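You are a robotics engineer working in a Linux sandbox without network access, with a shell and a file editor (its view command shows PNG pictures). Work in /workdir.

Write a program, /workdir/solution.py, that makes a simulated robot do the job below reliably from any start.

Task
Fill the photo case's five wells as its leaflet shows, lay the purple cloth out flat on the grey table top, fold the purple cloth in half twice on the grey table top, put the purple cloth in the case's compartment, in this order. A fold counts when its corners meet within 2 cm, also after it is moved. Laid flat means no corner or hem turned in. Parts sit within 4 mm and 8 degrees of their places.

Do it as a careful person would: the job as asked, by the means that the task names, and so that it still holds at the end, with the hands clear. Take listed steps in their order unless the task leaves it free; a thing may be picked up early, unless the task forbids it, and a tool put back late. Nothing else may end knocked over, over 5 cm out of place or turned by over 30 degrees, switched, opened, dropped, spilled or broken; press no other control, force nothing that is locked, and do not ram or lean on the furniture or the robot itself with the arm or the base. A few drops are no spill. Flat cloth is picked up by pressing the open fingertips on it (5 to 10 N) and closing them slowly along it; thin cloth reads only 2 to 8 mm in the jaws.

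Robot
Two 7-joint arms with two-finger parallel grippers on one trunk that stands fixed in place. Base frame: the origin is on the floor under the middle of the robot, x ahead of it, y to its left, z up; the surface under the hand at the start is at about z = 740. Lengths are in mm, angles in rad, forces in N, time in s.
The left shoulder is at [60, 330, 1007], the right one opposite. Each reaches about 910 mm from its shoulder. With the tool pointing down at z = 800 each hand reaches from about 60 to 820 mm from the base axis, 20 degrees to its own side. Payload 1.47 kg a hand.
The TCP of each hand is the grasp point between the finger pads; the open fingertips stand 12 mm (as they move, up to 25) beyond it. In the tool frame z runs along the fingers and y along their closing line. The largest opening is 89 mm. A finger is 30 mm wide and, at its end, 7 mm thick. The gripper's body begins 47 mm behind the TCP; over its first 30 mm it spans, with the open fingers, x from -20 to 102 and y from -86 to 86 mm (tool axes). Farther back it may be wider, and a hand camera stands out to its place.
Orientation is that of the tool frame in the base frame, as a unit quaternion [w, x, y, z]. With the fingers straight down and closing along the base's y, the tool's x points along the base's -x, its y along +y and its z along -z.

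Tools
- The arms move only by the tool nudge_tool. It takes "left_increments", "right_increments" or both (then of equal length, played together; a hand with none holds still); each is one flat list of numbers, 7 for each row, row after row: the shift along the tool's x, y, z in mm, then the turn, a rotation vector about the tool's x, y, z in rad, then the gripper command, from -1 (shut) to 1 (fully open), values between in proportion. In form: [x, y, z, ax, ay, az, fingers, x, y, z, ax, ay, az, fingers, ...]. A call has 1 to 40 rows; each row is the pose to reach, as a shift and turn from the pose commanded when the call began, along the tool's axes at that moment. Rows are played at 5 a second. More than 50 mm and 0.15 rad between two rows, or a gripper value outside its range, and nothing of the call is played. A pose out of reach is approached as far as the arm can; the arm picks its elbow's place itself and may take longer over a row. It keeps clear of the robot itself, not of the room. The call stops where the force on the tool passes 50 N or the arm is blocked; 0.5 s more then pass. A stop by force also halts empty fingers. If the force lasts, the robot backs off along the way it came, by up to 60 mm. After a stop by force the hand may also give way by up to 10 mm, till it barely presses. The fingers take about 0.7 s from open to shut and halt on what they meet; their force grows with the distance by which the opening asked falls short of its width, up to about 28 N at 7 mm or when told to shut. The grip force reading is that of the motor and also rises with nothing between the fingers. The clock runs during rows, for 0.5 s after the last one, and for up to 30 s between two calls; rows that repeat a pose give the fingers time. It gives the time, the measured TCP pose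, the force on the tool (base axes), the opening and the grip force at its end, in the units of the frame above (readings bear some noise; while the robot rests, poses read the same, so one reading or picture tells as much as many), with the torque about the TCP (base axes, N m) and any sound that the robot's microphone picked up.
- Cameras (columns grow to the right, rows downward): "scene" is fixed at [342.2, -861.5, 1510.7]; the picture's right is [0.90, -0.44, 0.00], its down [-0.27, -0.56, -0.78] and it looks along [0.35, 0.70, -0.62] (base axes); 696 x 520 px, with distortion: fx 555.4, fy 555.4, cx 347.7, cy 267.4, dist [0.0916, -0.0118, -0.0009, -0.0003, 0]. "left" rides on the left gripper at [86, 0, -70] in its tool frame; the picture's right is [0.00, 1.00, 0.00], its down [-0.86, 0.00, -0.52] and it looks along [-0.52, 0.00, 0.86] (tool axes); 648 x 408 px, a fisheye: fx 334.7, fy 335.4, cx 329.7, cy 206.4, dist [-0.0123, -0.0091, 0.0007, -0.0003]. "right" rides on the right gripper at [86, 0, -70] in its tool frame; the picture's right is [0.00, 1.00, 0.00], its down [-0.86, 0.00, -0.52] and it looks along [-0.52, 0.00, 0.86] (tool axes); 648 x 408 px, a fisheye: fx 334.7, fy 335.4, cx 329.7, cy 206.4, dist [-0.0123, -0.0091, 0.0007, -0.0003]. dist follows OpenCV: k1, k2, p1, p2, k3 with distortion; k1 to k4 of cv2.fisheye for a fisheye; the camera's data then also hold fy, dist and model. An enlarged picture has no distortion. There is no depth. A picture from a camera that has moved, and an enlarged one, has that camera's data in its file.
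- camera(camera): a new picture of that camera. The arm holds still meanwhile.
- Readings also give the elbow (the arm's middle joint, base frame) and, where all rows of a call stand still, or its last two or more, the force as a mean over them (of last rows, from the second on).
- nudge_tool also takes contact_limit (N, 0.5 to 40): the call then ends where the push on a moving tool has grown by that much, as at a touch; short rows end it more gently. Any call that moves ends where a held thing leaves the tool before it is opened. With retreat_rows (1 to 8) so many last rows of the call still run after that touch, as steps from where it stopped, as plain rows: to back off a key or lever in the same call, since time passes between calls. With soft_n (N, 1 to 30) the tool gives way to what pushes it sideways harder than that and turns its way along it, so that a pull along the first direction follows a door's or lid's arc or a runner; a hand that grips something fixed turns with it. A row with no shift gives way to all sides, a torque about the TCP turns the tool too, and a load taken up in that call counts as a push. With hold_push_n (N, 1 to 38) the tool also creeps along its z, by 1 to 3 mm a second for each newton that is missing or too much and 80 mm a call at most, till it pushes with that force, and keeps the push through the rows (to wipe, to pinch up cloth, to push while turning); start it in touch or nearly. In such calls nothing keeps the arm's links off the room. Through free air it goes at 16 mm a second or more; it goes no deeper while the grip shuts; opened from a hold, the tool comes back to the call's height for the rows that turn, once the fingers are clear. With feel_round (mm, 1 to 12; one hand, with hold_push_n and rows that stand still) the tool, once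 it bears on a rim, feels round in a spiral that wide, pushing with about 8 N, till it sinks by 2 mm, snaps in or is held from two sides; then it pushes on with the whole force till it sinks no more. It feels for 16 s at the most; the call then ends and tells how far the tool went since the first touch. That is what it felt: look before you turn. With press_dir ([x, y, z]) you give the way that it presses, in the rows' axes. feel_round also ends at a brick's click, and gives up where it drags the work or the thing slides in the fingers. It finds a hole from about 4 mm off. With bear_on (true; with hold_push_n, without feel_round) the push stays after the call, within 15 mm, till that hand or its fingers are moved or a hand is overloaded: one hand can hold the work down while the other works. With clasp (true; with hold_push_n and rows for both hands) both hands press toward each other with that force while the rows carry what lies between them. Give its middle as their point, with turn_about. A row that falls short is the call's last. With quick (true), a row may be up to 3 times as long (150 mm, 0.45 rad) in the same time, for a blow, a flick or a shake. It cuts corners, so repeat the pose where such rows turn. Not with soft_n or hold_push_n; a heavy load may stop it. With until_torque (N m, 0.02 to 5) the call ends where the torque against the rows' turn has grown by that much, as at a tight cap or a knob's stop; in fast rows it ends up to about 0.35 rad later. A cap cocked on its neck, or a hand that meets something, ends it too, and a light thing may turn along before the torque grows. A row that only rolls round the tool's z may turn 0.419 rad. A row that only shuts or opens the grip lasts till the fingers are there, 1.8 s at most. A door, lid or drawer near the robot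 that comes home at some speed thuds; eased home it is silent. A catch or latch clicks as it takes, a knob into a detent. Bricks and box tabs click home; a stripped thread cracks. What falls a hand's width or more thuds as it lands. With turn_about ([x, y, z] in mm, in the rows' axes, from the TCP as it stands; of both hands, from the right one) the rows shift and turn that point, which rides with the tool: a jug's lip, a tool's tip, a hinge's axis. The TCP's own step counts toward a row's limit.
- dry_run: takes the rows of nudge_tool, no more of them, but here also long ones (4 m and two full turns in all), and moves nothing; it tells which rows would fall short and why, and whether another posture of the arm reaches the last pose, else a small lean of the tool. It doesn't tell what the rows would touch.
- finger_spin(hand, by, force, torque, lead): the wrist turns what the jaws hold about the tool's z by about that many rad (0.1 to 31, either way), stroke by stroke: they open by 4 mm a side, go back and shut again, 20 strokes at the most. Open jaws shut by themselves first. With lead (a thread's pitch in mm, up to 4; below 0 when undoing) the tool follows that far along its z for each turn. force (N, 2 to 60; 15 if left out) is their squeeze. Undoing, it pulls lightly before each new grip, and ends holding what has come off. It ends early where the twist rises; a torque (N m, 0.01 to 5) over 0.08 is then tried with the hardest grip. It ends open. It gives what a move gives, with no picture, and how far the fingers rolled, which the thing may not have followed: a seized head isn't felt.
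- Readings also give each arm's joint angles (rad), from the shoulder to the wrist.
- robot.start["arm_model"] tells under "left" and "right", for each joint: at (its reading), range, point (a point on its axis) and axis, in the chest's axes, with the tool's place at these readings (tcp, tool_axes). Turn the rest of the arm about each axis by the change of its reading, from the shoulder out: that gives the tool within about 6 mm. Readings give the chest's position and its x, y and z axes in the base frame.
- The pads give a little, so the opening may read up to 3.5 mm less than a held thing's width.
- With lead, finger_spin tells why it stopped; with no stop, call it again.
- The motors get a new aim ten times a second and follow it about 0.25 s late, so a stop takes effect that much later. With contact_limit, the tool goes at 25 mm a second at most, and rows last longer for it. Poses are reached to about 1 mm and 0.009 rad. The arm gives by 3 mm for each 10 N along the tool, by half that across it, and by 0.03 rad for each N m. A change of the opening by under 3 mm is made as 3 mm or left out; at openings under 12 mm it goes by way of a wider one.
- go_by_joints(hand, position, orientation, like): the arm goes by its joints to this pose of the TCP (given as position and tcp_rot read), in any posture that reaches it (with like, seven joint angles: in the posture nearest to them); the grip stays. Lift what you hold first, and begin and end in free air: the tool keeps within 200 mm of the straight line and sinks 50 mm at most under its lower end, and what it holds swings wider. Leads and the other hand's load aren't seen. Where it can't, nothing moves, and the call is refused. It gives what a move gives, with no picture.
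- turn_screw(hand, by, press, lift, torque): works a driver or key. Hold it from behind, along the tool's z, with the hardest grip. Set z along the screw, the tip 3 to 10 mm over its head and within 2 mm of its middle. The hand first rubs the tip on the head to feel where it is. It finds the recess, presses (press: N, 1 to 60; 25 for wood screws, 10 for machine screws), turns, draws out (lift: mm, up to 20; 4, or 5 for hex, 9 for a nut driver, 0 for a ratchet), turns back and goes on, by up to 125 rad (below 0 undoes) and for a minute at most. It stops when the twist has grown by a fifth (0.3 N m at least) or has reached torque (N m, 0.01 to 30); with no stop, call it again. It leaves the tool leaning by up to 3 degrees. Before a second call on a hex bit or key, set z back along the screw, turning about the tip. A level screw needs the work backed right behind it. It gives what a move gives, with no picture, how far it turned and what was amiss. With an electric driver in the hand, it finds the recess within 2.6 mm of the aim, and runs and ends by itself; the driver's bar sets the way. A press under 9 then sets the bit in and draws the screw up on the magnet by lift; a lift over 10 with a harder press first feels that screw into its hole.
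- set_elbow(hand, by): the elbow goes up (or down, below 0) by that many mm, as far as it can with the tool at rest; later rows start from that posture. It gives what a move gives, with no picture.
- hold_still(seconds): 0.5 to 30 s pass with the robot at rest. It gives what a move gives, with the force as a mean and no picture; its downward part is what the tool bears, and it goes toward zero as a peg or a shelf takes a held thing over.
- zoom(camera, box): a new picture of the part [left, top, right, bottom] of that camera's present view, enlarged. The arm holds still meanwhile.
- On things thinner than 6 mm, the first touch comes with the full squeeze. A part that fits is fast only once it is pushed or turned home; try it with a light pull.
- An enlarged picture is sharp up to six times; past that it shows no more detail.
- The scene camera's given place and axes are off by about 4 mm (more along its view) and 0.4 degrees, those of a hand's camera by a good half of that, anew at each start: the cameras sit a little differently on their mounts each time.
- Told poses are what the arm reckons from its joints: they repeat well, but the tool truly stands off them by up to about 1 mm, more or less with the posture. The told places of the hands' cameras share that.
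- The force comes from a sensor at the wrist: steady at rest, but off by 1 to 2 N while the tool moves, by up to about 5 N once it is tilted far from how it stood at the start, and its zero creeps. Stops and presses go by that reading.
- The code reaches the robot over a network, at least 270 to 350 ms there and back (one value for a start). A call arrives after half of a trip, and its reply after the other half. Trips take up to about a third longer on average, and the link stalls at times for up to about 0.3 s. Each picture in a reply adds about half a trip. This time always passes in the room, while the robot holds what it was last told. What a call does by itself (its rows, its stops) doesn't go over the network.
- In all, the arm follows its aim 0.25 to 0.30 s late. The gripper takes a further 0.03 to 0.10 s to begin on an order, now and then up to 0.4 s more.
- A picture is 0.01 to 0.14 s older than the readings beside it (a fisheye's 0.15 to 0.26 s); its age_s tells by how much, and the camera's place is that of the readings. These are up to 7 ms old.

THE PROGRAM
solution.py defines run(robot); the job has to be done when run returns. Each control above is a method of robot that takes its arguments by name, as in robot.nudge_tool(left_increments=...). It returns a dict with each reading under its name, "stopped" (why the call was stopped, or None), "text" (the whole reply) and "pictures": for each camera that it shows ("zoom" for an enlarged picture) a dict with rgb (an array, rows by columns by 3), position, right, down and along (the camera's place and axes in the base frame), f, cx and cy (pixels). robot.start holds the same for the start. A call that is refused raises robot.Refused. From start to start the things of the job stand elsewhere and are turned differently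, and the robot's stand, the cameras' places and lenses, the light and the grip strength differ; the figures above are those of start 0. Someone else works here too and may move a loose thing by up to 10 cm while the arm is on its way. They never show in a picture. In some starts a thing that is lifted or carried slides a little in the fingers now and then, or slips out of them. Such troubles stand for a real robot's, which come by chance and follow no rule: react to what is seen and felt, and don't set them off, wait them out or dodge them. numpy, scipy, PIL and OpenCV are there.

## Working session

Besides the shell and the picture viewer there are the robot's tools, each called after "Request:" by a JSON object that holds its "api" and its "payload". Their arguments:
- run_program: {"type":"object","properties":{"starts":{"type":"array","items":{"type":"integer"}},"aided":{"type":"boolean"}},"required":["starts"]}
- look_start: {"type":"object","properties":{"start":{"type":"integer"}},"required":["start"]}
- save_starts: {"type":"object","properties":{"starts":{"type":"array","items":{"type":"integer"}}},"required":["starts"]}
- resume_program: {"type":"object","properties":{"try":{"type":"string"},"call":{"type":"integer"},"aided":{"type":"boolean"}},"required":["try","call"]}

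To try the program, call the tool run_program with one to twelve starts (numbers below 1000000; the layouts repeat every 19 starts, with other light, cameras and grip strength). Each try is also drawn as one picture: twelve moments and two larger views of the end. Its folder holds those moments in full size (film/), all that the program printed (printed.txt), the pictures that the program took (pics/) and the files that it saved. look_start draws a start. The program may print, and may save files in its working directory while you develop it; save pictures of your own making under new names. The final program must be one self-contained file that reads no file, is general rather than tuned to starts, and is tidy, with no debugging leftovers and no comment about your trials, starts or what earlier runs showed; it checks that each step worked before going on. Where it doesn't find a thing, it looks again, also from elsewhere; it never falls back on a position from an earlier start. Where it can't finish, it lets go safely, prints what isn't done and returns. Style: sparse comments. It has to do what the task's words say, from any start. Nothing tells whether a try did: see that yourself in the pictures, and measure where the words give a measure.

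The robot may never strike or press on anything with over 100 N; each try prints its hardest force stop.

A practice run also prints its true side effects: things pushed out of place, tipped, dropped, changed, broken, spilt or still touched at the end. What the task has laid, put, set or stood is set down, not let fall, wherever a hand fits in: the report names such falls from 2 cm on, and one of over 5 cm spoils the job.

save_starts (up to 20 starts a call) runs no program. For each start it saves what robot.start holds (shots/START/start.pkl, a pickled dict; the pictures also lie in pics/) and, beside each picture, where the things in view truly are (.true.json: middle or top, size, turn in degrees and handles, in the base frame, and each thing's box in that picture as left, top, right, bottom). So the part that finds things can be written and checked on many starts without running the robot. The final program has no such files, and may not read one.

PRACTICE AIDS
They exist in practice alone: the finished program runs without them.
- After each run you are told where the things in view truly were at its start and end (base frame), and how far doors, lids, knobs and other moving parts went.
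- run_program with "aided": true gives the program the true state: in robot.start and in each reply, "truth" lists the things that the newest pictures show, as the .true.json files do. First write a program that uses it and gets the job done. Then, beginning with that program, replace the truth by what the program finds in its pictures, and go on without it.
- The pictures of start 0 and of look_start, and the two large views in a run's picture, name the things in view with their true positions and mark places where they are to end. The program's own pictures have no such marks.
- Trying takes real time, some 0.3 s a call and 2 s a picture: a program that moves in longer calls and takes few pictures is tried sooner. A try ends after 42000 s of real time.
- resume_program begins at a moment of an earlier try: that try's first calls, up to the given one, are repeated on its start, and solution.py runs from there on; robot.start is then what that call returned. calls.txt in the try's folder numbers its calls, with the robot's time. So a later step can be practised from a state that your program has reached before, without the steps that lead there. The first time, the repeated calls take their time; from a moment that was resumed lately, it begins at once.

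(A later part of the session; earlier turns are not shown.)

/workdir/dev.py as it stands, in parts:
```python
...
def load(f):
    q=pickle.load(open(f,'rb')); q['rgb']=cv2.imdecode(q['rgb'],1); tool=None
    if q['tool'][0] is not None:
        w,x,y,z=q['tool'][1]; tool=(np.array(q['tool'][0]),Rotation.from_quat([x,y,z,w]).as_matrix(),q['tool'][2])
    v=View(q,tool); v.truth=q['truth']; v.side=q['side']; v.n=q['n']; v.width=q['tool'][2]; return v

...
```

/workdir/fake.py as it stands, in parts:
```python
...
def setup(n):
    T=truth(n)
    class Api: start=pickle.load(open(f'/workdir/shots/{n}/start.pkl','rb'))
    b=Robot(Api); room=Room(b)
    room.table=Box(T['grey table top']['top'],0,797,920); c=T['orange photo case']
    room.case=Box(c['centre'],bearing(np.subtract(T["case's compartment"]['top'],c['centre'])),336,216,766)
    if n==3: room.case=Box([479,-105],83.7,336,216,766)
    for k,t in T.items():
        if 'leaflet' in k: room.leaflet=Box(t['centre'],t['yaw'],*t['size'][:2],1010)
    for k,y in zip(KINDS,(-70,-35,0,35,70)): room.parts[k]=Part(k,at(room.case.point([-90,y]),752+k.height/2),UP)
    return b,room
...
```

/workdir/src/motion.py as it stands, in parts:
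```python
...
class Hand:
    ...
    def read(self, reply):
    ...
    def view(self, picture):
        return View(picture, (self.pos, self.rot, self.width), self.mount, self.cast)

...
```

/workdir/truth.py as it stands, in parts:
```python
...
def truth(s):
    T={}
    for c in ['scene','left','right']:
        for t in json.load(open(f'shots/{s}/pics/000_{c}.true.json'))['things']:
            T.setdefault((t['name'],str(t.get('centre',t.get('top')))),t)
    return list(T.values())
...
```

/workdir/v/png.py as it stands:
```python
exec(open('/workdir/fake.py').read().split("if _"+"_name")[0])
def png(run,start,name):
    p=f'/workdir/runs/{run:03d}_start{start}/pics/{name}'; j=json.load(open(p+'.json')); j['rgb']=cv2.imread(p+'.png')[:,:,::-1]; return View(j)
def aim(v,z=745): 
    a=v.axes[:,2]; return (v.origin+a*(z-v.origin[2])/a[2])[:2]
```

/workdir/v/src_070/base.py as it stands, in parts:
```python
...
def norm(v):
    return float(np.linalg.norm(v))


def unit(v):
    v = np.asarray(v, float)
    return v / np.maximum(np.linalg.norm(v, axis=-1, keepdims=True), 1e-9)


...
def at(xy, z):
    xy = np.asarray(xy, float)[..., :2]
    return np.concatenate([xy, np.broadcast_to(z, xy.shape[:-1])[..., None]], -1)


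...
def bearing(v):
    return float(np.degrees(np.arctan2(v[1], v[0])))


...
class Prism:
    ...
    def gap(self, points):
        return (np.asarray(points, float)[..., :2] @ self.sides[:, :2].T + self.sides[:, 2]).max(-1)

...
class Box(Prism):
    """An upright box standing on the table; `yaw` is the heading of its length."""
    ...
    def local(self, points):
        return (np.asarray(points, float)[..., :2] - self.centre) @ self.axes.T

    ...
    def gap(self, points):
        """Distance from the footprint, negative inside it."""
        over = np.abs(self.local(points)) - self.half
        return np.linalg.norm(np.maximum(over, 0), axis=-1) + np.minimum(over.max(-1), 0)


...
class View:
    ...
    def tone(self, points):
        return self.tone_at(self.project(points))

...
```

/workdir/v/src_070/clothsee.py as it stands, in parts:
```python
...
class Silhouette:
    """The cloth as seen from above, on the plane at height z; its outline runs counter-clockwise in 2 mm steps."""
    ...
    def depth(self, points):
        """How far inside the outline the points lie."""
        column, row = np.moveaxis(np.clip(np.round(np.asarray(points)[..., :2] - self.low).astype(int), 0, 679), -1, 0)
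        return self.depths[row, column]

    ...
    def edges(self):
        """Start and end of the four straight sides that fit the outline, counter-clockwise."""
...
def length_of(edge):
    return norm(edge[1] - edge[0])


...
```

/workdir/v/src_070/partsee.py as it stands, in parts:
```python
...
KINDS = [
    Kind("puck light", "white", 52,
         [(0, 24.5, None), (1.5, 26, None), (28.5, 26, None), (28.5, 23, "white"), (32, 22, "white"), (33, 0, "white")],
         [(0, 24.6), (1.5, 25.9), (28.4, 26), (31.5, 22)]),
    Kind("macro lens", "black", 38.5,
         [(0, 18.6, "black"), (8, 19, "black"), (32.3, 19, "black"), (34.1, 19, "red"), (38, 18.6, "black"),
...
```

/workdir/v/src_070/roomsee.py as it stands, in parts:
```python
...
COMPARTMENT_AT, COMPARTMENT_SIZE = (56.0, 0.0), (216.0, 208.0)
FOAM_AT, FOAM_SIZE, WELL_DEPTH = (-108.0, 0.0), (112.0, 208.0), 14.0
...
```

```bash
cd /workdir; sleep 10; cat v/o1.txt | cut -c1-190
```

```text
== layout 0 comp [ 617. -127.] 6 brink 301 left 450
  way 1.8 [('r', [501.0, 102.0], 90), ('l', [501.0, 398.0], 90)] 0 -> [500.0, 210.0] 0 [[0, 0, 0, 0, 0, 0, 0], [0, 0, 0, 0, 0, 0, 0]]
  way 9.0 [('r', [370.0, 210.0], 360), ('l', [504.0, 210.0], 180)] 270 -> [560.0, 50.0] 285 [[20, 20, 17, 17, 20, 15, 21], [20, 17, 17, 17, 17, 15, 21]]
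== layout 1 comp [ 627. -297.] -8 brink 301 left 300
  way 2.1 [('r', [501.0, -48.0], 90), ('l', [501.0, 248.0], 90)] 0 -> [590.0, 110.0] 0 [[0, 0, 0, 0, 0, 0, 0], [0, 0, 0, 0, 0, 0, 0]]
  way 12.8 [('r', [460.0, 110.0], 360), ('l', [594.0, 110.0], 180)] 270 -> [560.0, -45.0] 285 [[20, 20, 20, 20, 20, 21, 27], [10, 9, 9, 9, 9, 0, 0]]
== layout 2 comp [ 535. -250.] 9 brink 251 left 350
  way 1.5 [('r', [451.0, 2.0], 90), ('l', [451.0, 298.0], 90)] 0 -> [545.0, 120.0] 0 [[0, 0, 0, 0, 0, 0, 0], [0, 0, 0, 0, 0, 0, 0]]
  way 7.3 [('r', [415.0, 120.0], 360), ('l', [549.0, 120.0], 360)] 270 -> [470.0, -5.0] 285 [[20, 20, 20, 20, 20, 21, 27], [-10, -9, -9, -9, -9, -9, -9]]
== layout 3 comp [485. -49.] 84 brink 201 left 450
  way 5.4 [('r', [401.0, 102.0], 90), ('l', [401.0, 398.0], 90)] 0 -> [515.0, 265.0] 0 [[0, 9, 9, 9, 9, 9, 9], [-10, -10, -10, -17, -17, -10, -10]]
  way 10.8 [('r', [385.0, 265.0], 360), ('l', [519.0, 265.0], 180)] 270 -> [515.0, 170.0] 315 [[20, 20, 17, 17, 17, 20, 21, 21], [20, 17, 17, 17, 17, 17, 16, 16]]
== layout 4 comp [ 576. -157.] -3 brink 201 left 450
  way 4.9 [('r', [401.0, 102.0], 90), ('l', [401.0, 398.0], 90)] 0 -> [515.0, 260.0] 0 [[0, 0, 0, 0, 0, 0, 0], [-10, -10, -10, -10, -17, -10, -10]]
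  way 8.2 [('r', [385.0, 260.0], 360), ('l', [519.0, 260.0], 180)] 270 -> [530.0, 30.0] 285 [[20, 20, 20, 20, 17, 21, 21], [20, 17, 17, 17, 17, 15, 15]]
== layout 5 comp [372. -53.] 100 brink 201 left 450
  way 5.5 [('r', [401.0, 102.0], 90), ('l', [401.0, 398.0], 90)] 0 -> [515.0, 265.0] 0 [[0, 9, 9, 9, 9, 9, 9], [-10, -10, -10, -17, -17, -10, -10]]
  way 53.5 [('r', [385.0, 265.0], 0), ('l', [519.0, 265.0], 180)] 90 -> [635.0, 35.0] 75 [[32, 17, 17, 17, 16, 21, 21], [0, -28, -28, -28, -29, -33, -20]]
== layout 6 comp [ 568. -209.] -14 brink 251 left 400
  way 1.8 [('r', [451.0, 52.0], 90), ('l', [451.0, 348.0], 90)] 0 -> [515.0, 185.0] 0 [[0, 0, 0, 0, 0, 0, 0], [0, 0, 0, 0, 0, 0, 0]]
  way 10.0 [('r', [385.0, 185.0], 360), ('l', [519.0, 185.0], 180)] 270 -> [515.0, 5.0] 285 [[20, 20, 20, 20, 20, 21, 27], [20, 17, 17, 17, 17, 15, 15]]
== layout 7 comp [485. -70.] 44 brink 201 left 450
NO FOLD1
== layout 8 comp [ 507. -162.] 179 brink 301 left 450
  way 1.6 [('r', [501.0, 102.0], 90), ('l', [501.0, 398.0], 90)] 0 -> [515.0, 185.0] 0 [[0, 0, 0, 0, 0, 0, 0], [0, 0, 0, 0, 0, 0, 0]]
  way 8.0 [('r', [385.0, 185.0], 360), ('l', [519.0, 185.0], 180)] 270 -> [515.0, 20.0] 285 [[20, 20, 20, 20, 17, 21, 21], [20, 17, 17, 17, 17, 16, 15]]
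== layout 9 comp [ 479. -286.] 16 brink 201 left 300
  way 2.4 [('r', [401.0, -48.0], 90), ('l', [401.0, 248.0], -90)] 0 -> [485.0, 35.0] 0 [[0, 0, 0, 0, 0, 0, 0], [-10, -10, -10, -10, -17, -16, -10]]
  way 2.6 [('l', [355.0, 35.0], 360), ('r', [489.0, 35.0], 180)] 270 -> [425.0, -100.0] 285 [[10, 9, 9, 9, 9, 9, 10], [10, 9, 9, 9, 9, 9, 10]]
```

```bash
cd /workdir; cat > v/sfeat.py <<'E'
exec(open('/workdir/v/png.py').read())
import re
def feats(sh,k):
    c=sh.edges[k,0]; a=unit(sh.edges[k,1]-c); b=unit(sh.edges[k-1,0]-c)
    if length_of(sh.edges[k])<250: a,b=b,a
    s=np.arange(0,40,0.5); P=c+s[:,None,None]*unit(a+b)+np.linspace(-2,2,5)[:,None]*unit(a-b)
    L=np.nanmean(sh.view.tone(at(P,sh.z))[...,2],1); d=sh.depth(P[:,2])
    step=np.where(d[:-6]>2,L[6:]-L[:-6],0); ok=s[:-6]>=6
    da,db=(sh.depth(c+np.arange(2,42,4)[:,None]*w) for w in (a,b))
    return dict(step=step[ok].max()*100,at=s[:-6][ok][step[ok].argmax()]+1.5,blunt=-sh.depth(c),ra=np.ptp(da),rb=np.ptp(db))
rows=[]; done=set()
for _,_,d,n in pickle.load(open('v/scrop.pkl','rb')):
    if (d,n) in done: continue
    done.add((d,n))
    v=load(f'{d}/pk/{n:03d}.pkl'); C=np.array(v.truth['purple cloth']['own_corners']); sh=Silhouette(v,aim(v),745)
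    ks=np.linalg.norm(sh.edges[:,None,0]-C[:,:2],axis=2).argmin(0)
    for k in range(4):
        Q=C[ks==k]; rows.append((norm(Q[0]-Q[1]) if len(Q)==2 else -1,d[6:8]+'_'+d[-3:],feats(sh,k)))
for st in range(224,236):
    for z in sorted(glob.glob(f'runs/070_start{st}/pics/*_zoom.png'))[-16:]:
        v=png(70,st,os.path.basename(z)[:-4]); sh=Silhouette(v,aim(v),745)
        if 0.47<sh.share<0.55 and min(map(length_of,sh.edges))>160 and max(map(length_of,sh.edges))>330:
            rows+=[(0,f'70_{st}@{z[-12:-9]}',feats(sh,k)) for k in range(4)]
rows.sort(key=lambda r:-r[0])
for m,name,f in rows:
    if m>10 or f['step']>4 or f['blunt']>6 or max(f['ra'],f['rb'])>5.5: print(round(m),name,{k:round(float(x),1) for k,x in f.items()})
print(len(rows))
E
./py v/sfeat.py
```

```text
31 65_171 {'step': 1.9, 'at': 38.0, 'blunt': 3.2, 'ra': 3.0, 'rb': 4.4}
29 66_187 {'step': 28.6, 'at': 19.0, 'blunt': 2.8, 'ra': 2.0, 'rb': 3.0}
26 69_219 {'step': 21.9, 'at': 19.5, 'blunt': 2.2, 'ra': 0.8, 'rb': 1.0}
26 69_213 {'step': 2.6, 'at': 23.0, 'blunt': 5.8, 'ra': 5.2, 'rb': 3.0}
23 66_187 {'step': 2.1, 'at': 36.5, 'blunt': 4.0, 'ra': 2.0, 'rb': 4.0}
22 69_223 {'step': 1.6, 'at': 27.0, 'blunt': 7.8, 'ra': 4.4, 'rb': 7.8}
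19 65_163 {'step': 43.9, 'at': 16.5, 'blunt': 4.0, 'ra': 3.0, 'rb': 3.0}
19 69_223 {'step': 8.5, 'at': 15.5, 'blunt': 6.0, 'ra': 4.0, 'rb': 6.2}
18 65_173 {'step': 1.4, 'at': 20.0, 'blunt': 5.4, 'ra': 2.6, 'rb': 7.0}
18 65_170 {'step': 2.9, 'at': 16.0, 'blunt': 9.6, 'ra': 6.8, 'rb': 9.6}
16 65_171 {'step': 2.9, 'at': 27.0, 'blunt': 4.4, 'ra': 2.0, 'rb': 5.0}
14 69_221 {'step': 3.7, 'at': 26.0, 'blunt': 6.0, 'ra': 4.4, 'rb': 6.0}
14 69_223 {'step': 2.0, 'at': 18.0, 'blunt': 11.0, 'ra': 8.4, 'rb': 12.6}
11 66_182 {'step': 5.9, 'at': 14.0, 'blunt': 8.2, 'ra': 4.0, 'rb': 8.2}
9 65_164 {'step': 1.7, 'at': 38.0, 'blunt': 4.4, 'ra': 3.8, 'rb': 5.8}
9 69_222 {'step': 2.0, 'at': 32.0, 'blunt': 8.0, 'ra': 5.4, 'rb': 8.4}
7 65_168 {'step': 1.7, 'at': 36.5, 'blunt': 5.0, 'ra': 1.0, 'rb': 6.6}
7 65_167 {'step': 1.8, 'at': 10.5, 'blunt': 5.0, 'ra': 2.8, 'rb': 5.8}
7 66_184 {'step': 2.6, 'at': 36.5, 'blunt': 5.6, 'ra': 3.4, 'rb': 6.2}
6 65_175 {'step': 4.8, 'at': 11.0, 'blunt': 5.8, 'ra': 3.2, 'rb': 5.2}
6 69_215 {'step': 1.7, 'at': 35.0, 'blunt': 5.0, 'ra': 4.6, 'rb': 5.6}
6 66_179 {'step': 4.9, 'at': 10.0, 'blunt': 5.0, 'ra': 3.2, 'rb': 5.0}
5 65_169 {'step': 2.1, 'at': 16.0, 'blunt': 6.0, 'ra': 6.4, 'rb': 5.0}
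5 69_223 {'step': 1.6, 'at': 27.5, 'blunt': 7.8, 'ra': 5.8, 'rb': 9.2}
5 65_166 {'step': 5.1, 'at': 27.5, 'blunt': 4.4, 'ra': 5.0, 'rb': 5.8}
5 66_178 {'step': 2.4, 'at': 30.0, 'blunt': 7.0, 'ra': 3.0, 'rb': 6.0}
5 66_183 {'step': 3.6, 'at': 25.5, 'blunt': 4.2, 'ra': 3.2, 'rb': 5.6}
5 69_218 {'step': 4.1, 'at': 20.5, 'blunt': 4.0, 'ra': 2.0, 'rb': 3.0}
4 69_218 {'step': 1.7, 'at': 34.5, 'blunt': 7.0, 'ra': 4.4, 'rb': 7.0}
4 65_172 {'step': 2.6, 'at': 34.5, 'blunt': 5.4, 'ra': 3.0, 'rb': 6.2}
4 66_184 {'step': 1.5, 'at': 26.5, 'blunt': 7.2, 'ra': 4.6, 'rb': 8.6}
4 69_216 {'step': 5.4, 'at': 30.0, 'blunt': 5.2, 'ra': 6.0, 'rb': 4.6}
4 65_173 {'step': 4.6, 'at': 23.5, 'blunt': 4.0, 'ra': 2.0, 'rb': 5.0}
3 65_168 {'step': 4.0, 'at': 26.0, 'blunt': 5.8, 'ra': 2.4, 'rb': 5.6}
2 69_214 {'step': 3.2, 'at': 28.5, 'blunt': 7.0, 'ra': 5.0, 'rb': 4.2}
2 66_179 {'step': 4.4, 'at': 29.5, 'blunt': 6.0, 'ra': 3.4, 'rb': 5.0}
0 70_224@291 {'step': 2.4, 'at': 20.0, 'blunt': 5.4, 'ra': 2.2, 'rb': 5.6}
0 70_226@356 {'step': 3.0, 'at': 36.0, 'blunt': 3.6, 'ra': 2.0, 'rb': 6.2}
0 70_226@356 {'step': 3.8, 'at': 29.5, 'blunt': 5.0, 'ra': 2.0, 'rb': 8.0}
0 70_226@368 {'step': 4.5, 'at': 28.0, 'blunt': 2.2, 'ra': 1.0, 'rb': 5.4}
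0 70_227@288 {'step': 4.2, 'at': 36.5, 'blunt': 5.0, 'ra': 4.0, 'rb': 5.0}
0 70_227@288 {'step': 2.6, 'at': 11.5, 'blunt': 5.4, 'ra': 6.0, 'rb': 5.6}
0 70_227@303 {'step': 2.5, 'at': 16.5, 'blunt': 7.0, 'ra': 6.0, 'rb': 7.2}
0 70_227@303 {'step': 2.0, 'at': 15.0, 'blunt': 5.8, 'ra': 4.2, 'rb': 5.6}
0 70_227@316 {'step': 3.4, 'at': 37.0, 'blunt': 5.2, 'ra': 6.0, 'rb': 5.6}
0 70_228@426 {'step': 2.2, 'at': 15.0, 'blunt': 10.6, 'ra': 6.4, 'rb': 9.4}
0 70_228@439 {'step': 2.4, 'at': 14.5, 'blunt': 10.6, 'ra': 6.8, 'rb': 10.4}
0 70_228@451 {'step': 4.4, 'at': 14.0, 'blunt': 10.6, 'ra': 7.6, 'rb': 10.6}
0 70_228@451 {'step': 2.6, 'at': 20.0, 'blunt': 5.4, 'ra': 2.0, 'rb': 5.6}
0 70_229@293 {'step': 4.1, 'at': 29.5, 'blunt': 7.0, 'ra': 7.0, 'rb': 6.2}
0 70_230@370 {'step': 6.6, 'at': 25.5, 'blunt': 2.0, 'ra': 3.0, 'rb': 3.0}
0 70_231@426 {'step': 11.2, 'at': 10.5, 'blunt': 5.6, 'ra': 3.4, 'rb': 4.6}
0 70_231@426 {'step': 4.2, 'at': 27.0, 'blunt': 3.6, 'ra': 3.0, 'rb': 3.2}
0 70_232@365 {'step': 4.9, 'at': 7.5, 'blunt': 3.6, 'ra': 4.2, 'rb': 4.2}
0 70_232@365 {'step': 1.8, 'at': 20.0, 'blunt': 5.8, 'ra': 7.2, 'rb': 5.2}
0 70_232@380 {'step': 2.2, 'at': 20.0, 'blunt': 11.8, 'ra': 6.6, 'rb': 11.8}
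0 70_232@380 {'step': 1.5, 'at': 35.0, 'blunt': 14.6, 'ra': 9.0, 'rb': 14.6}
0 70_232@380 {'step': 1.6, 'at': 36.0, 'blunt': 1.0, 'ra': 7.8, 'rb': 2.0}
0 70_232@391 {'step': 2.7, 'at': 20.5, 'blunt': 6.4, 'ra': 4.4, 'rb': 5.2}
0 70_232@391 {'step': 2.1, 'at': 14.5, 'blunt': 7.4, 'ra': 6.0, 'rb': 7.2}
0 70_232@391 {'step': 1.8, 'at': 28.0, 'blunt': 3.0, 'ra': 7.0, 'rb': 4.0}
0 70_233@346 {'step': 9.4, 'at': 11.5, 'blunt': 5.0, 'ra': 6.2, 'rb': 5.0}
0 70_234@297 {'step': 5.6, 'at': 27.5, 'blunt': 3.2, 'ra': 2.0, 'rb': 3.4}
0 70_235@279 {'step': 4.2, 'at': 15.0, 'blunt': 4.2, 'ra': 1.6, 'rb': 3.8}
-1 65_171 {'step': 4.4, 'at': 28.0, 'blunt': 5.0, 'ra': 7.2, 'rb': 5.2}
-1 66_181 {'step': 5.4, 'at': 18.0, 'blunt': -1.4, 'ra': 0.0, 'rb': 1.8}
-1 66_185 {'step': 4.0, 'at': 23.5, 'blunt': -4.2, 'ra': 1.8, 'rb': 4.0}
224
```

```bash
cd /workdir; cat > v/t.py <<'E'
exec(open('/workdir/v/png.py').read())
for st in (212,213,214,219):
    v=load(sorted(glob.glob(f'runs/069_start{st}/pk/*.pkl'))[-1]); T=v.truth
    c=T['orange photo case']; case=Box(c['centre'],bearing(np.subtract(T["case's compartment"]['top'],c['centre'])),336,216,766)
    print(st,case.centre,case.yaw,{k:(case.local(np.array(t['centre'][:2])).round().tolist()) for k,t in T.items() if 'centre' in t and case.gap(np.array(t['centre'][:2]))<0})
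print([(k.name,k.height,k.radius) for k in KINDS],COMPARTMENT_AT,COMPARTMENT_SIZE,FOAM_AT,FOAM_SIZE)
E
./py v/t.py; cat ed.py
```

```text
212 [ 478. -105.] 83.8844964337146 {'orange photo case': [0.0, 0.0], 'puck light': [-108.0, 69.0], 'macro lens': [-134.0, 3.0], 'ball head': [-76.0, -6.0], 'putty pot': [-136.0, -67.0], 'lens spray': [-76.0, -69.0], 'purple cloth': [69.0, -1.0]}
213 [ 520. -154.] -3.0664855011258934 {'orange photo case': [0.0, 0.0], 'puck light': [-109.0, 68.0], 'macro lens': [-135.0, -0.0], 'ball head': [-76.0, -8.0], 'putty pot': [-135.0, -70.0], 'lens spray': [-75.0, -71.0], 'purple cloth': [55.0, 5.0]}
214 [ 381. -109.] 101.30993247402021 {'orange photo case': [0.0, 0.0], 'puck light': [-107.0, 68.0], 'macro lens': [-134.0, 1.0], 'ball head': [-76.0, -8.0], 'putty pot': [-135.0, -70.0], 'lens spray': [-77.0, -70.0], 'purple cloth': [56.0, -4.0]}
219 [ 591. -153.] 93.0664855011259 {'orange photo case': [0.0, 0.0], 'puck light': [-109.0, 67.0], 'macro lens': [-132.0, -2.0], 'ball head': [-76.0, -10.0], 'putty pot': [-133.0, -73.0], 'lens spray': [-76.0, -72.0], 'purple cloth': [63.0, -6.0]}
[('puck light', np.float64(33.0), 26.0), ('macro lens', np.float64(38.0), 19.25), ('ball head', np.float64(56.0), 14.5), ('putty pot', np.float64(36.0), 16.85), ('lens spray', np.float64(62.0), 11.0)] (56.0, 0.0) (216.0, 208.0) (-108.0, 0.0) (112.0, 208.0)
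def sub(f,a,b,n=1):
    f=f if '/' in f else f'/workdir/src/{f}.py'
    s=open(f).read(); assert a in s,(f,a); open(f,'w').write(s.replace(a,b) if n==0 else s.replace(a,b,n))
def cut(f,a,b,new):
    """replace from a up to (not including) b; b None = end"""
    f=f if '/' in f else f'/workdir/src/{f}.py'
    s=open(f).read(); i=s.index(a); j=len(s) if b is None else s.index(b,i+1); open(f,'w').write(s[:i]+new+s[j:])
```

```bash
cd /workdir; for d in runs/065* runs/066* runs/069*; do grep -A1 -E "REP seen" $d/log.txt | grep -vE "^--" | sed -E 's/.*(max [0-9]+).*/\1/' | sed -E 's/  (oblong|inside)//' | awk '{printf "%s ", substr($0,1,52)} END {print ""}' | sed "s/^/${d:6:2}_${d: -3} /" | sed -E 's/\.[0-9]+//g'; done | grep max; grep -h -A2 "^  inside" runs/06[569]*/log.txt | grep -E "inside|oblong" | sed -E 's/(\.[0-9])[0-9]+/\1/g' | tr '\n' ' ' | sed 's/inside/\n/g'
```

```text
65_164 max 21  [164, 167, 173, 174] 2 3 -5 max 9 [168] {left: 8, right: 8} real=2/2451 t=484 L[36 
65_166 max 28  [163, 168, 179, 184] 3 3 -17 
65_167 max 18  [167, 168, 175, 179] 2 2 -8 max 13 [218] {left: 9, right: 9} real=2/3131 t=648 L[37 
65_168 max 15  [170, 172, 173, 185] 2 2 -5 
65_169 max 55  [164, 169, 172, 177] 3 3 -4 max 18 [189] {left: 10, right: 10} real=3/2616 t=538 L[ 
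65_170 max 20  [167, 168, 169, 173] 3 4 -3 max 8 [197] {left: 8, right: 8} real=3/2773 t=603 L[37 
65_171 max 28  [166, 167, 168, 171] 3 3 -7 max 21 [277] {left: 9, right: 9} real=3/3593 t=854 L[37 
65_172 max 10  [166, 170, 171, 173] 2 2 -4 max 8 [139] {left: 7, right: 7} real=2/1941 t=405 L[37 
65_173 max 30  [166, 171, 172, 173] 3 5 -2 max 9 [298] {left: 7, right: 7} real=2/3606 t=872 L[37 
65_175 max 23  [165, 168, 168, 183] 2 2 -6 max 19 [181] {left: 8, right: 8} real=2/2531 t=531 L[37 
66_177 max 17  [165, 169, 171, 171] 2 4 -4 max 17 [295] {left: 10, right: 10} real=3/1687 t=648 L[ max 6 [317] {left: 8, right: 8} real=2/1857 t=698 L[36 max 6 [336] {left: 8, right: 8} real=2/2013 t=738 L[37 
66_178 max 17  [170, 172, 173, 176] 2 2 -4 max 7 [280] {left: 6, right: 6} real=2/2346 t=703 L[37 max 5 [301] {left: 9, right: 9} real=2/2524 t=753 L[37 
66_179 max 16  [168, 173, 174, 176] 2 3 -2 max 12 [263] {left: 6, right: 6} real=2/1552 t=604 L[36 max 10 [283] {left: 8, right: 8} real=2/1695 t=647 L[37 
66_180 max 20  [167, 171, 172, 173] 2 4 -3 max 20 [418] {left: 9, right: 9} real=2/3306 t=1085 L[3 max 7 [437] {left: 8, right: 8} real=2/3497 t=1131 L[3 max 7 [456] {left: 5, right: 5} real=2/3656 t=1169 L[3 
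66_181 max 19  [167, 172, 173, 174] 2 4 -6 max 9 [287] {left: 7, right: 7} real=2/1937 t=676 L[36 max 9 [301] {left: 7, right: 7} real=2/1973 t=709 L[36 max 17 [320] {left: 10, right: 10} real=3/2124 t=754 L[ 
66_182 max 29  [170, 171, 171, 176] 2 2 -4 max 11 [329] {left: 7, right: 7} real=2/2538 t=805 L[36 max 11 [351] {left: 8, right: 8} real=2/2714 t=857 L[36 
66_183 max 21  [163, 169, 169, 170] 3 6 -3 max 8 [326] {left: 10, right: 10} real=3/1941 t=755 L[ max 8 [349] {left: 8, right: 8} real=2/2122 t=811 L[37 
66_184 max 22  [163, 170, 173, 176] 3 4 -7 max 10 [312] {left: 6, right: 6} real=2/2338 t=787 L[36 max 10 [332] {left: 7, right: 7} real=2/2492 t=829 L[36 
66_185 max 14  [166, 170, 170, 174] 2 2 -4 max 9 [309] {left: 6, right: 6} real=2/2301 t=765 L[36 max 11 [331] {left: 6, right: 6} real=2/2474 t=816 L[36 
66_186 max 48  [168, 168, 175, 177] 4 3 -5 max 48 [304] {left: 9, right: 9} real=2/2505 t=806 L[36 max 9 [323] {left: 6, right: 6} real=2/2678 t=850 L[37 max 7 [342] {left: 9, right: 9} real=2/2841 t=892 L[36 
66_187 max 31  [167, 172, 174, 177] 2 2 -6 max 31 [295] {left: 6, right: 6} real=2/2642 t=787 L[36 max 29 [316] {left: 10, right: 10} real=3/2820 t=837 L[ 
69_212 max 20  [171, 171, 172, 174] 2 2 -5 max 13 [296] {left: 6, right: 6} real=2/2126 t=716 L[37 max 19 [316] {left: 10, right: 10} real=2/2306 t=763 L[ 
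69_213 max 14  [167, 170, 170, 171] 2 3 -4 max 6 [357] {left: 8, right: 8} real=2/2066 t=805 L[37 max 8 [377] {left: 8, right: 8} real=2/2234 t=850 L[36 
69_214 max 17  [167, 172, 172, 175] 2 2 -6 max 10 [280] {left: 6, right: 6} real=2/1875 t=664 L[37 max 9 [301] {left: 10, right: 10} real=3/2044 t=709 L[ 
69_215 max 21  [168, 172, 173, 174] 2 4 -6 max 13 [308] {left: 7, right: 7} real=2/2337 t=776 L[36 max 11 [328] {left: 8, right: 8} real=2/2492 t=819 L[37 
69_216 max 14  [169, 173, 175, 177] 2 2 -7 max 7 [313] {left: 6, right: 6} real=2/2307 t=807 L[36 max 6 [335] {left: 9, right: 9} real=2/2484 t=857 L[37 
69_217 max 21  [169, 171, 174, 178] 2 2 -2 max 9 [344] {left: 6, right: 6} real=2/2253 t=828 L[36 max 8 [364] {left: 8, right: 8} real=2/2417 t=869 L[36 
69_218 max 20  [166, 169, 171, 175] 2 2 -7 max 9 [376] {left: 6, right: 6} real=2/2430 t=934 L[37 max 6 [400] {left: 5, right: 5} real=2/2614 t=991 L[37 
69_219 max 21  [170, 173, 173, 179] 2 2 -3 max 12 [313] {left: 7, right: 7} real=2/2247 t=771 L[36 max 12 [327] {left: 7, right: 7} real=2/2282 t=806 L[37 max 14 [346] {left: 10, right: 10} real=3/2446 t=849 L[ 
69_220 max 20  [169, 171, 171, 176] 2 2 -5 max 8 [322] {left: 7, right: 7} real=2/1992 t=763 L[36 max 9 [346] {left: 8, right: 8} real=2/2176 t=821 L[37 
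69_221 max 23  [171, 172, 172, 175] 2 4 -11 max 19 [302] {left: 10, right: 10} real=2/1884 t=711 L[ max 18 [324] {left: 8, right: 8} real=2/2063 t=762 L[37 
69_222 max 17  [167, 170, 172, 172] 2 2 -6 max 8 [284] {left: 6, right: 6} real=2/1853 t=681 L[37 max 5 [304] {left: 7, right: 7} real=2/1996 t=722 L[37 
69_223 max 127  [164, 185, 186, 201] 15 15 -2 max 29  [170, 170, 173, 174] 2 2 -4 max 12 [465] {left: 6, right: 6} real=2/4494 t=1298 L[3 max 8 [487] {left: 6, right: 6} real=2/4669 t=1351 L[3 
  
 -12.4   oblong [165.8, 169.9, 171.9, 174.3] 2.0 2.0 -2.8   
 -11.2   oblong [165.8, 170.7, 178.1, 179.1] 2.0 2.0 -8.0   
 -7.6   oblong [163.7, 170.1, 176.7, 180.2] 3.0 4.0 -6.3   
 -12.9   oblong [168.2, 172.6, 173.3, 173.7] 2.0 2.0 -2.0   
 -1.0   oblong [167.9, 170.3, 172.4, 173.9] 3.1 4.1 -3.5   
 -12.8   oblong [167.2, 171.6, 174.4, 176.3] 2.0 2.0 -4.3   
 -16.2   oblong [170.6, 172.6, 173.3, 174.3] 2.0 2.0 -3.5   
 -8.6   oblong [168.6, 170.7, 172.9, 185.9] 2.0 2.0 -4.9   oblong [168.6, 170.7, 172.9, 185.9] 2.0 2.0 -4.9   
 288.3   oblong [164.4, 167.3, 169.2, 170.0] 2.8 4.0 -4.9   
 410.1   oblong [165.0, 167.2, 167.5, 168.3] 2.0 2.8 -2.1   
 -9.9   oblong [168.6, 169.9, 170.4, 171.2] 2.0 2.0 -3.5   
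 384.1   oblong [169.8, 170.0, 170.0, 174.8] 2.0 3.0 -4.1   
 -14.7   oblong [170.2, 171.1, 172.2, 174.3] 1.4 1.4 -4.9   
 411.0   oblong [166.9, 172.1, 172.3, 175.1] 2.0 3.0 -2.1   
 -14.0   oblong [166.7, 172.5, 172.6, 173.3] 2.0 3.0 -2.8   
 235.1   oblong [166.2, 169.2, 170.3, 171.2] 2.0 3.5 -2.0   
 423.4   oblong [168.3, 169.5, 170.6, 171.5] 2.0 2.0 -3.5   
 -9.9   oblong [169.5, 170.5, 170.6, 171.9] 2.0 2.0 -3.0   
 300.8   oblong [166.3, 169.4, 169.6, 172.6] 2.0 3.0 -2.8   
 300.8   oblong [166.0, 169.2, 169.5, 172.2] 2.0 3.0 -2.8   
 -5.0   oblong [168.0, 170.9, 171.1, 171.4] 2.0 3.0 -2.8   
 410.0   oblong [169.2, 169.7, 170.5, 174.8] 2.0 2.1 -5.7   
 -12.7   oblong [169.8, 170.3, 171.0, 175.0] 2.0 2.1 -7.1   
 345.0   oblong [165.7, 169.1, 169.2, 169.9] 2.0 3.0 -3.5   
 -13.2   oblong [167.5, 171.7, 171.8, 172.8] 2.0 3.0 -3.5   
 441.3   oblong [164.8, 168.5, 169.8, 170.5] 2.0 2.0 -4.2   
 -12.8   oblong [167.7, 171.5, 172.6, 172.8] 2.0 2.0 -3.1   
 440.0   oblong [165.7, 167.4, 167.9, 171.4] 2.0 2.0 -2.8   
 -14.6   oblong [168.4, 171.8, 172.0, 173.7] 2.0 2.0 -3.5   
 294.7   oblong [165.3, 166.7, 173.0, 175.3] 3.5 4.2 -5.7   
 364.7   oblong [167.5, 168.7, 170.1, 170.6] 2.0 3.0 -3.1   
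 -9.1   oblong [167.9, 170.2, 170.5, 171.8] 2.0 2.8 -4.1   
 324.1   oblong [167.1, 169.2, 169.3, 171.9] 2.0 2.0 -3.1   
 -4.2   oblong [169.1, 171.3, 171.6, 173.8] 2.0 2.0 -4.2   
 307.3   oblong [167.7, 170.5, 171.3, 172.6] 2.0 2.0 -4.0   
 -7.6   oblong [148.9, 167.1, 171.9, 174.7] 4.9 5.7 -4.3   
 408.4   oblong [165.3, 168.2, 168.5, 169.4] 2.0 2.0 -2.1   
 -17.5   oblong [166.7, 170.1, 170.3, 171.0] 2.0 2.0 -2.1   
 321.7   oblong [166.8, 166.9, 169.2, 172.2] 2.0 2.0 -3.1   
 -12.8   oblong [169.4, 171.1, 172.3, 173.4] 2.8 2.8 -3.5   
 413.7   oblong [167.0, 171.4, 173.3, 175.5] 2.0 3.0 -7.3   
 -14.0   oblong [168.5, 171.1, 173.4, 174.6] 2.0 3.0 -6.0   
 374.5   oblong [167.0, 169.4, 170.6, 170.8] 2.0 3.0 -4.1   
 -15.0   oblong [168.1, 171.2, 172.1, 173.8] 2.1 2.1 -4.0   
 415.2   oblong [167.9, 170.8, 171.3, 175.9] 2.0 2.0 -3.5   
 -14.0   oblong [168.2, 171.3, 171.9, 175.7] 2.0 2.0 -4.3   
 487.5   oblong [163.2, 168.2, 169.6, 174.9] 2.0 2.0 -3.5   
 -15.7   oblong [166.6, 170.8, 171.2, 176.3] 2.0 2.0 -4.0   
 296.5   oblong [169.5, 169.6, 170.9, 175.8] 2.0 2.0 -4.9   
 296.5   oblong [169.3, 169.5, 171.0, 175.5] 2.0 2.0 -5.1   
 -4.2   oblong [169.6, 170.5, 170.8, 174.1] 2.0 2.0 -5.7   
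 406.2   oblong [167.5, 168.9, 169.4, 172.0] 2.0 3.0 -4.3   
 -15.2   oblong [169.9, 170.4, 172.0, 172.2] 2.0 2.1 -4.1   
 340.3   oblong [166.8, 170.1, 171.3, 173.4] 2.0 2.0 -7.0   
 -12.5   oblong [168.2, 171.1, 171.2, 176.4] 2.0 2.0 -4.9   
 438.8   oblong [166.9, 167.5, 168.0, 168.8] 2.0 2.0 -2.1   
 -13.9   oblong [168.8, 170.0, 171.6, 171.6] 2.0 2.0 -2.8   
 446.9   oblong [169.2, 169.5, 170.6, 170.8] 2.0 2.0 -4.1   
 -14.2   oblong [170.4, 170.6, 171.1, 174.0] 2.0 2.0 -4.3 
```

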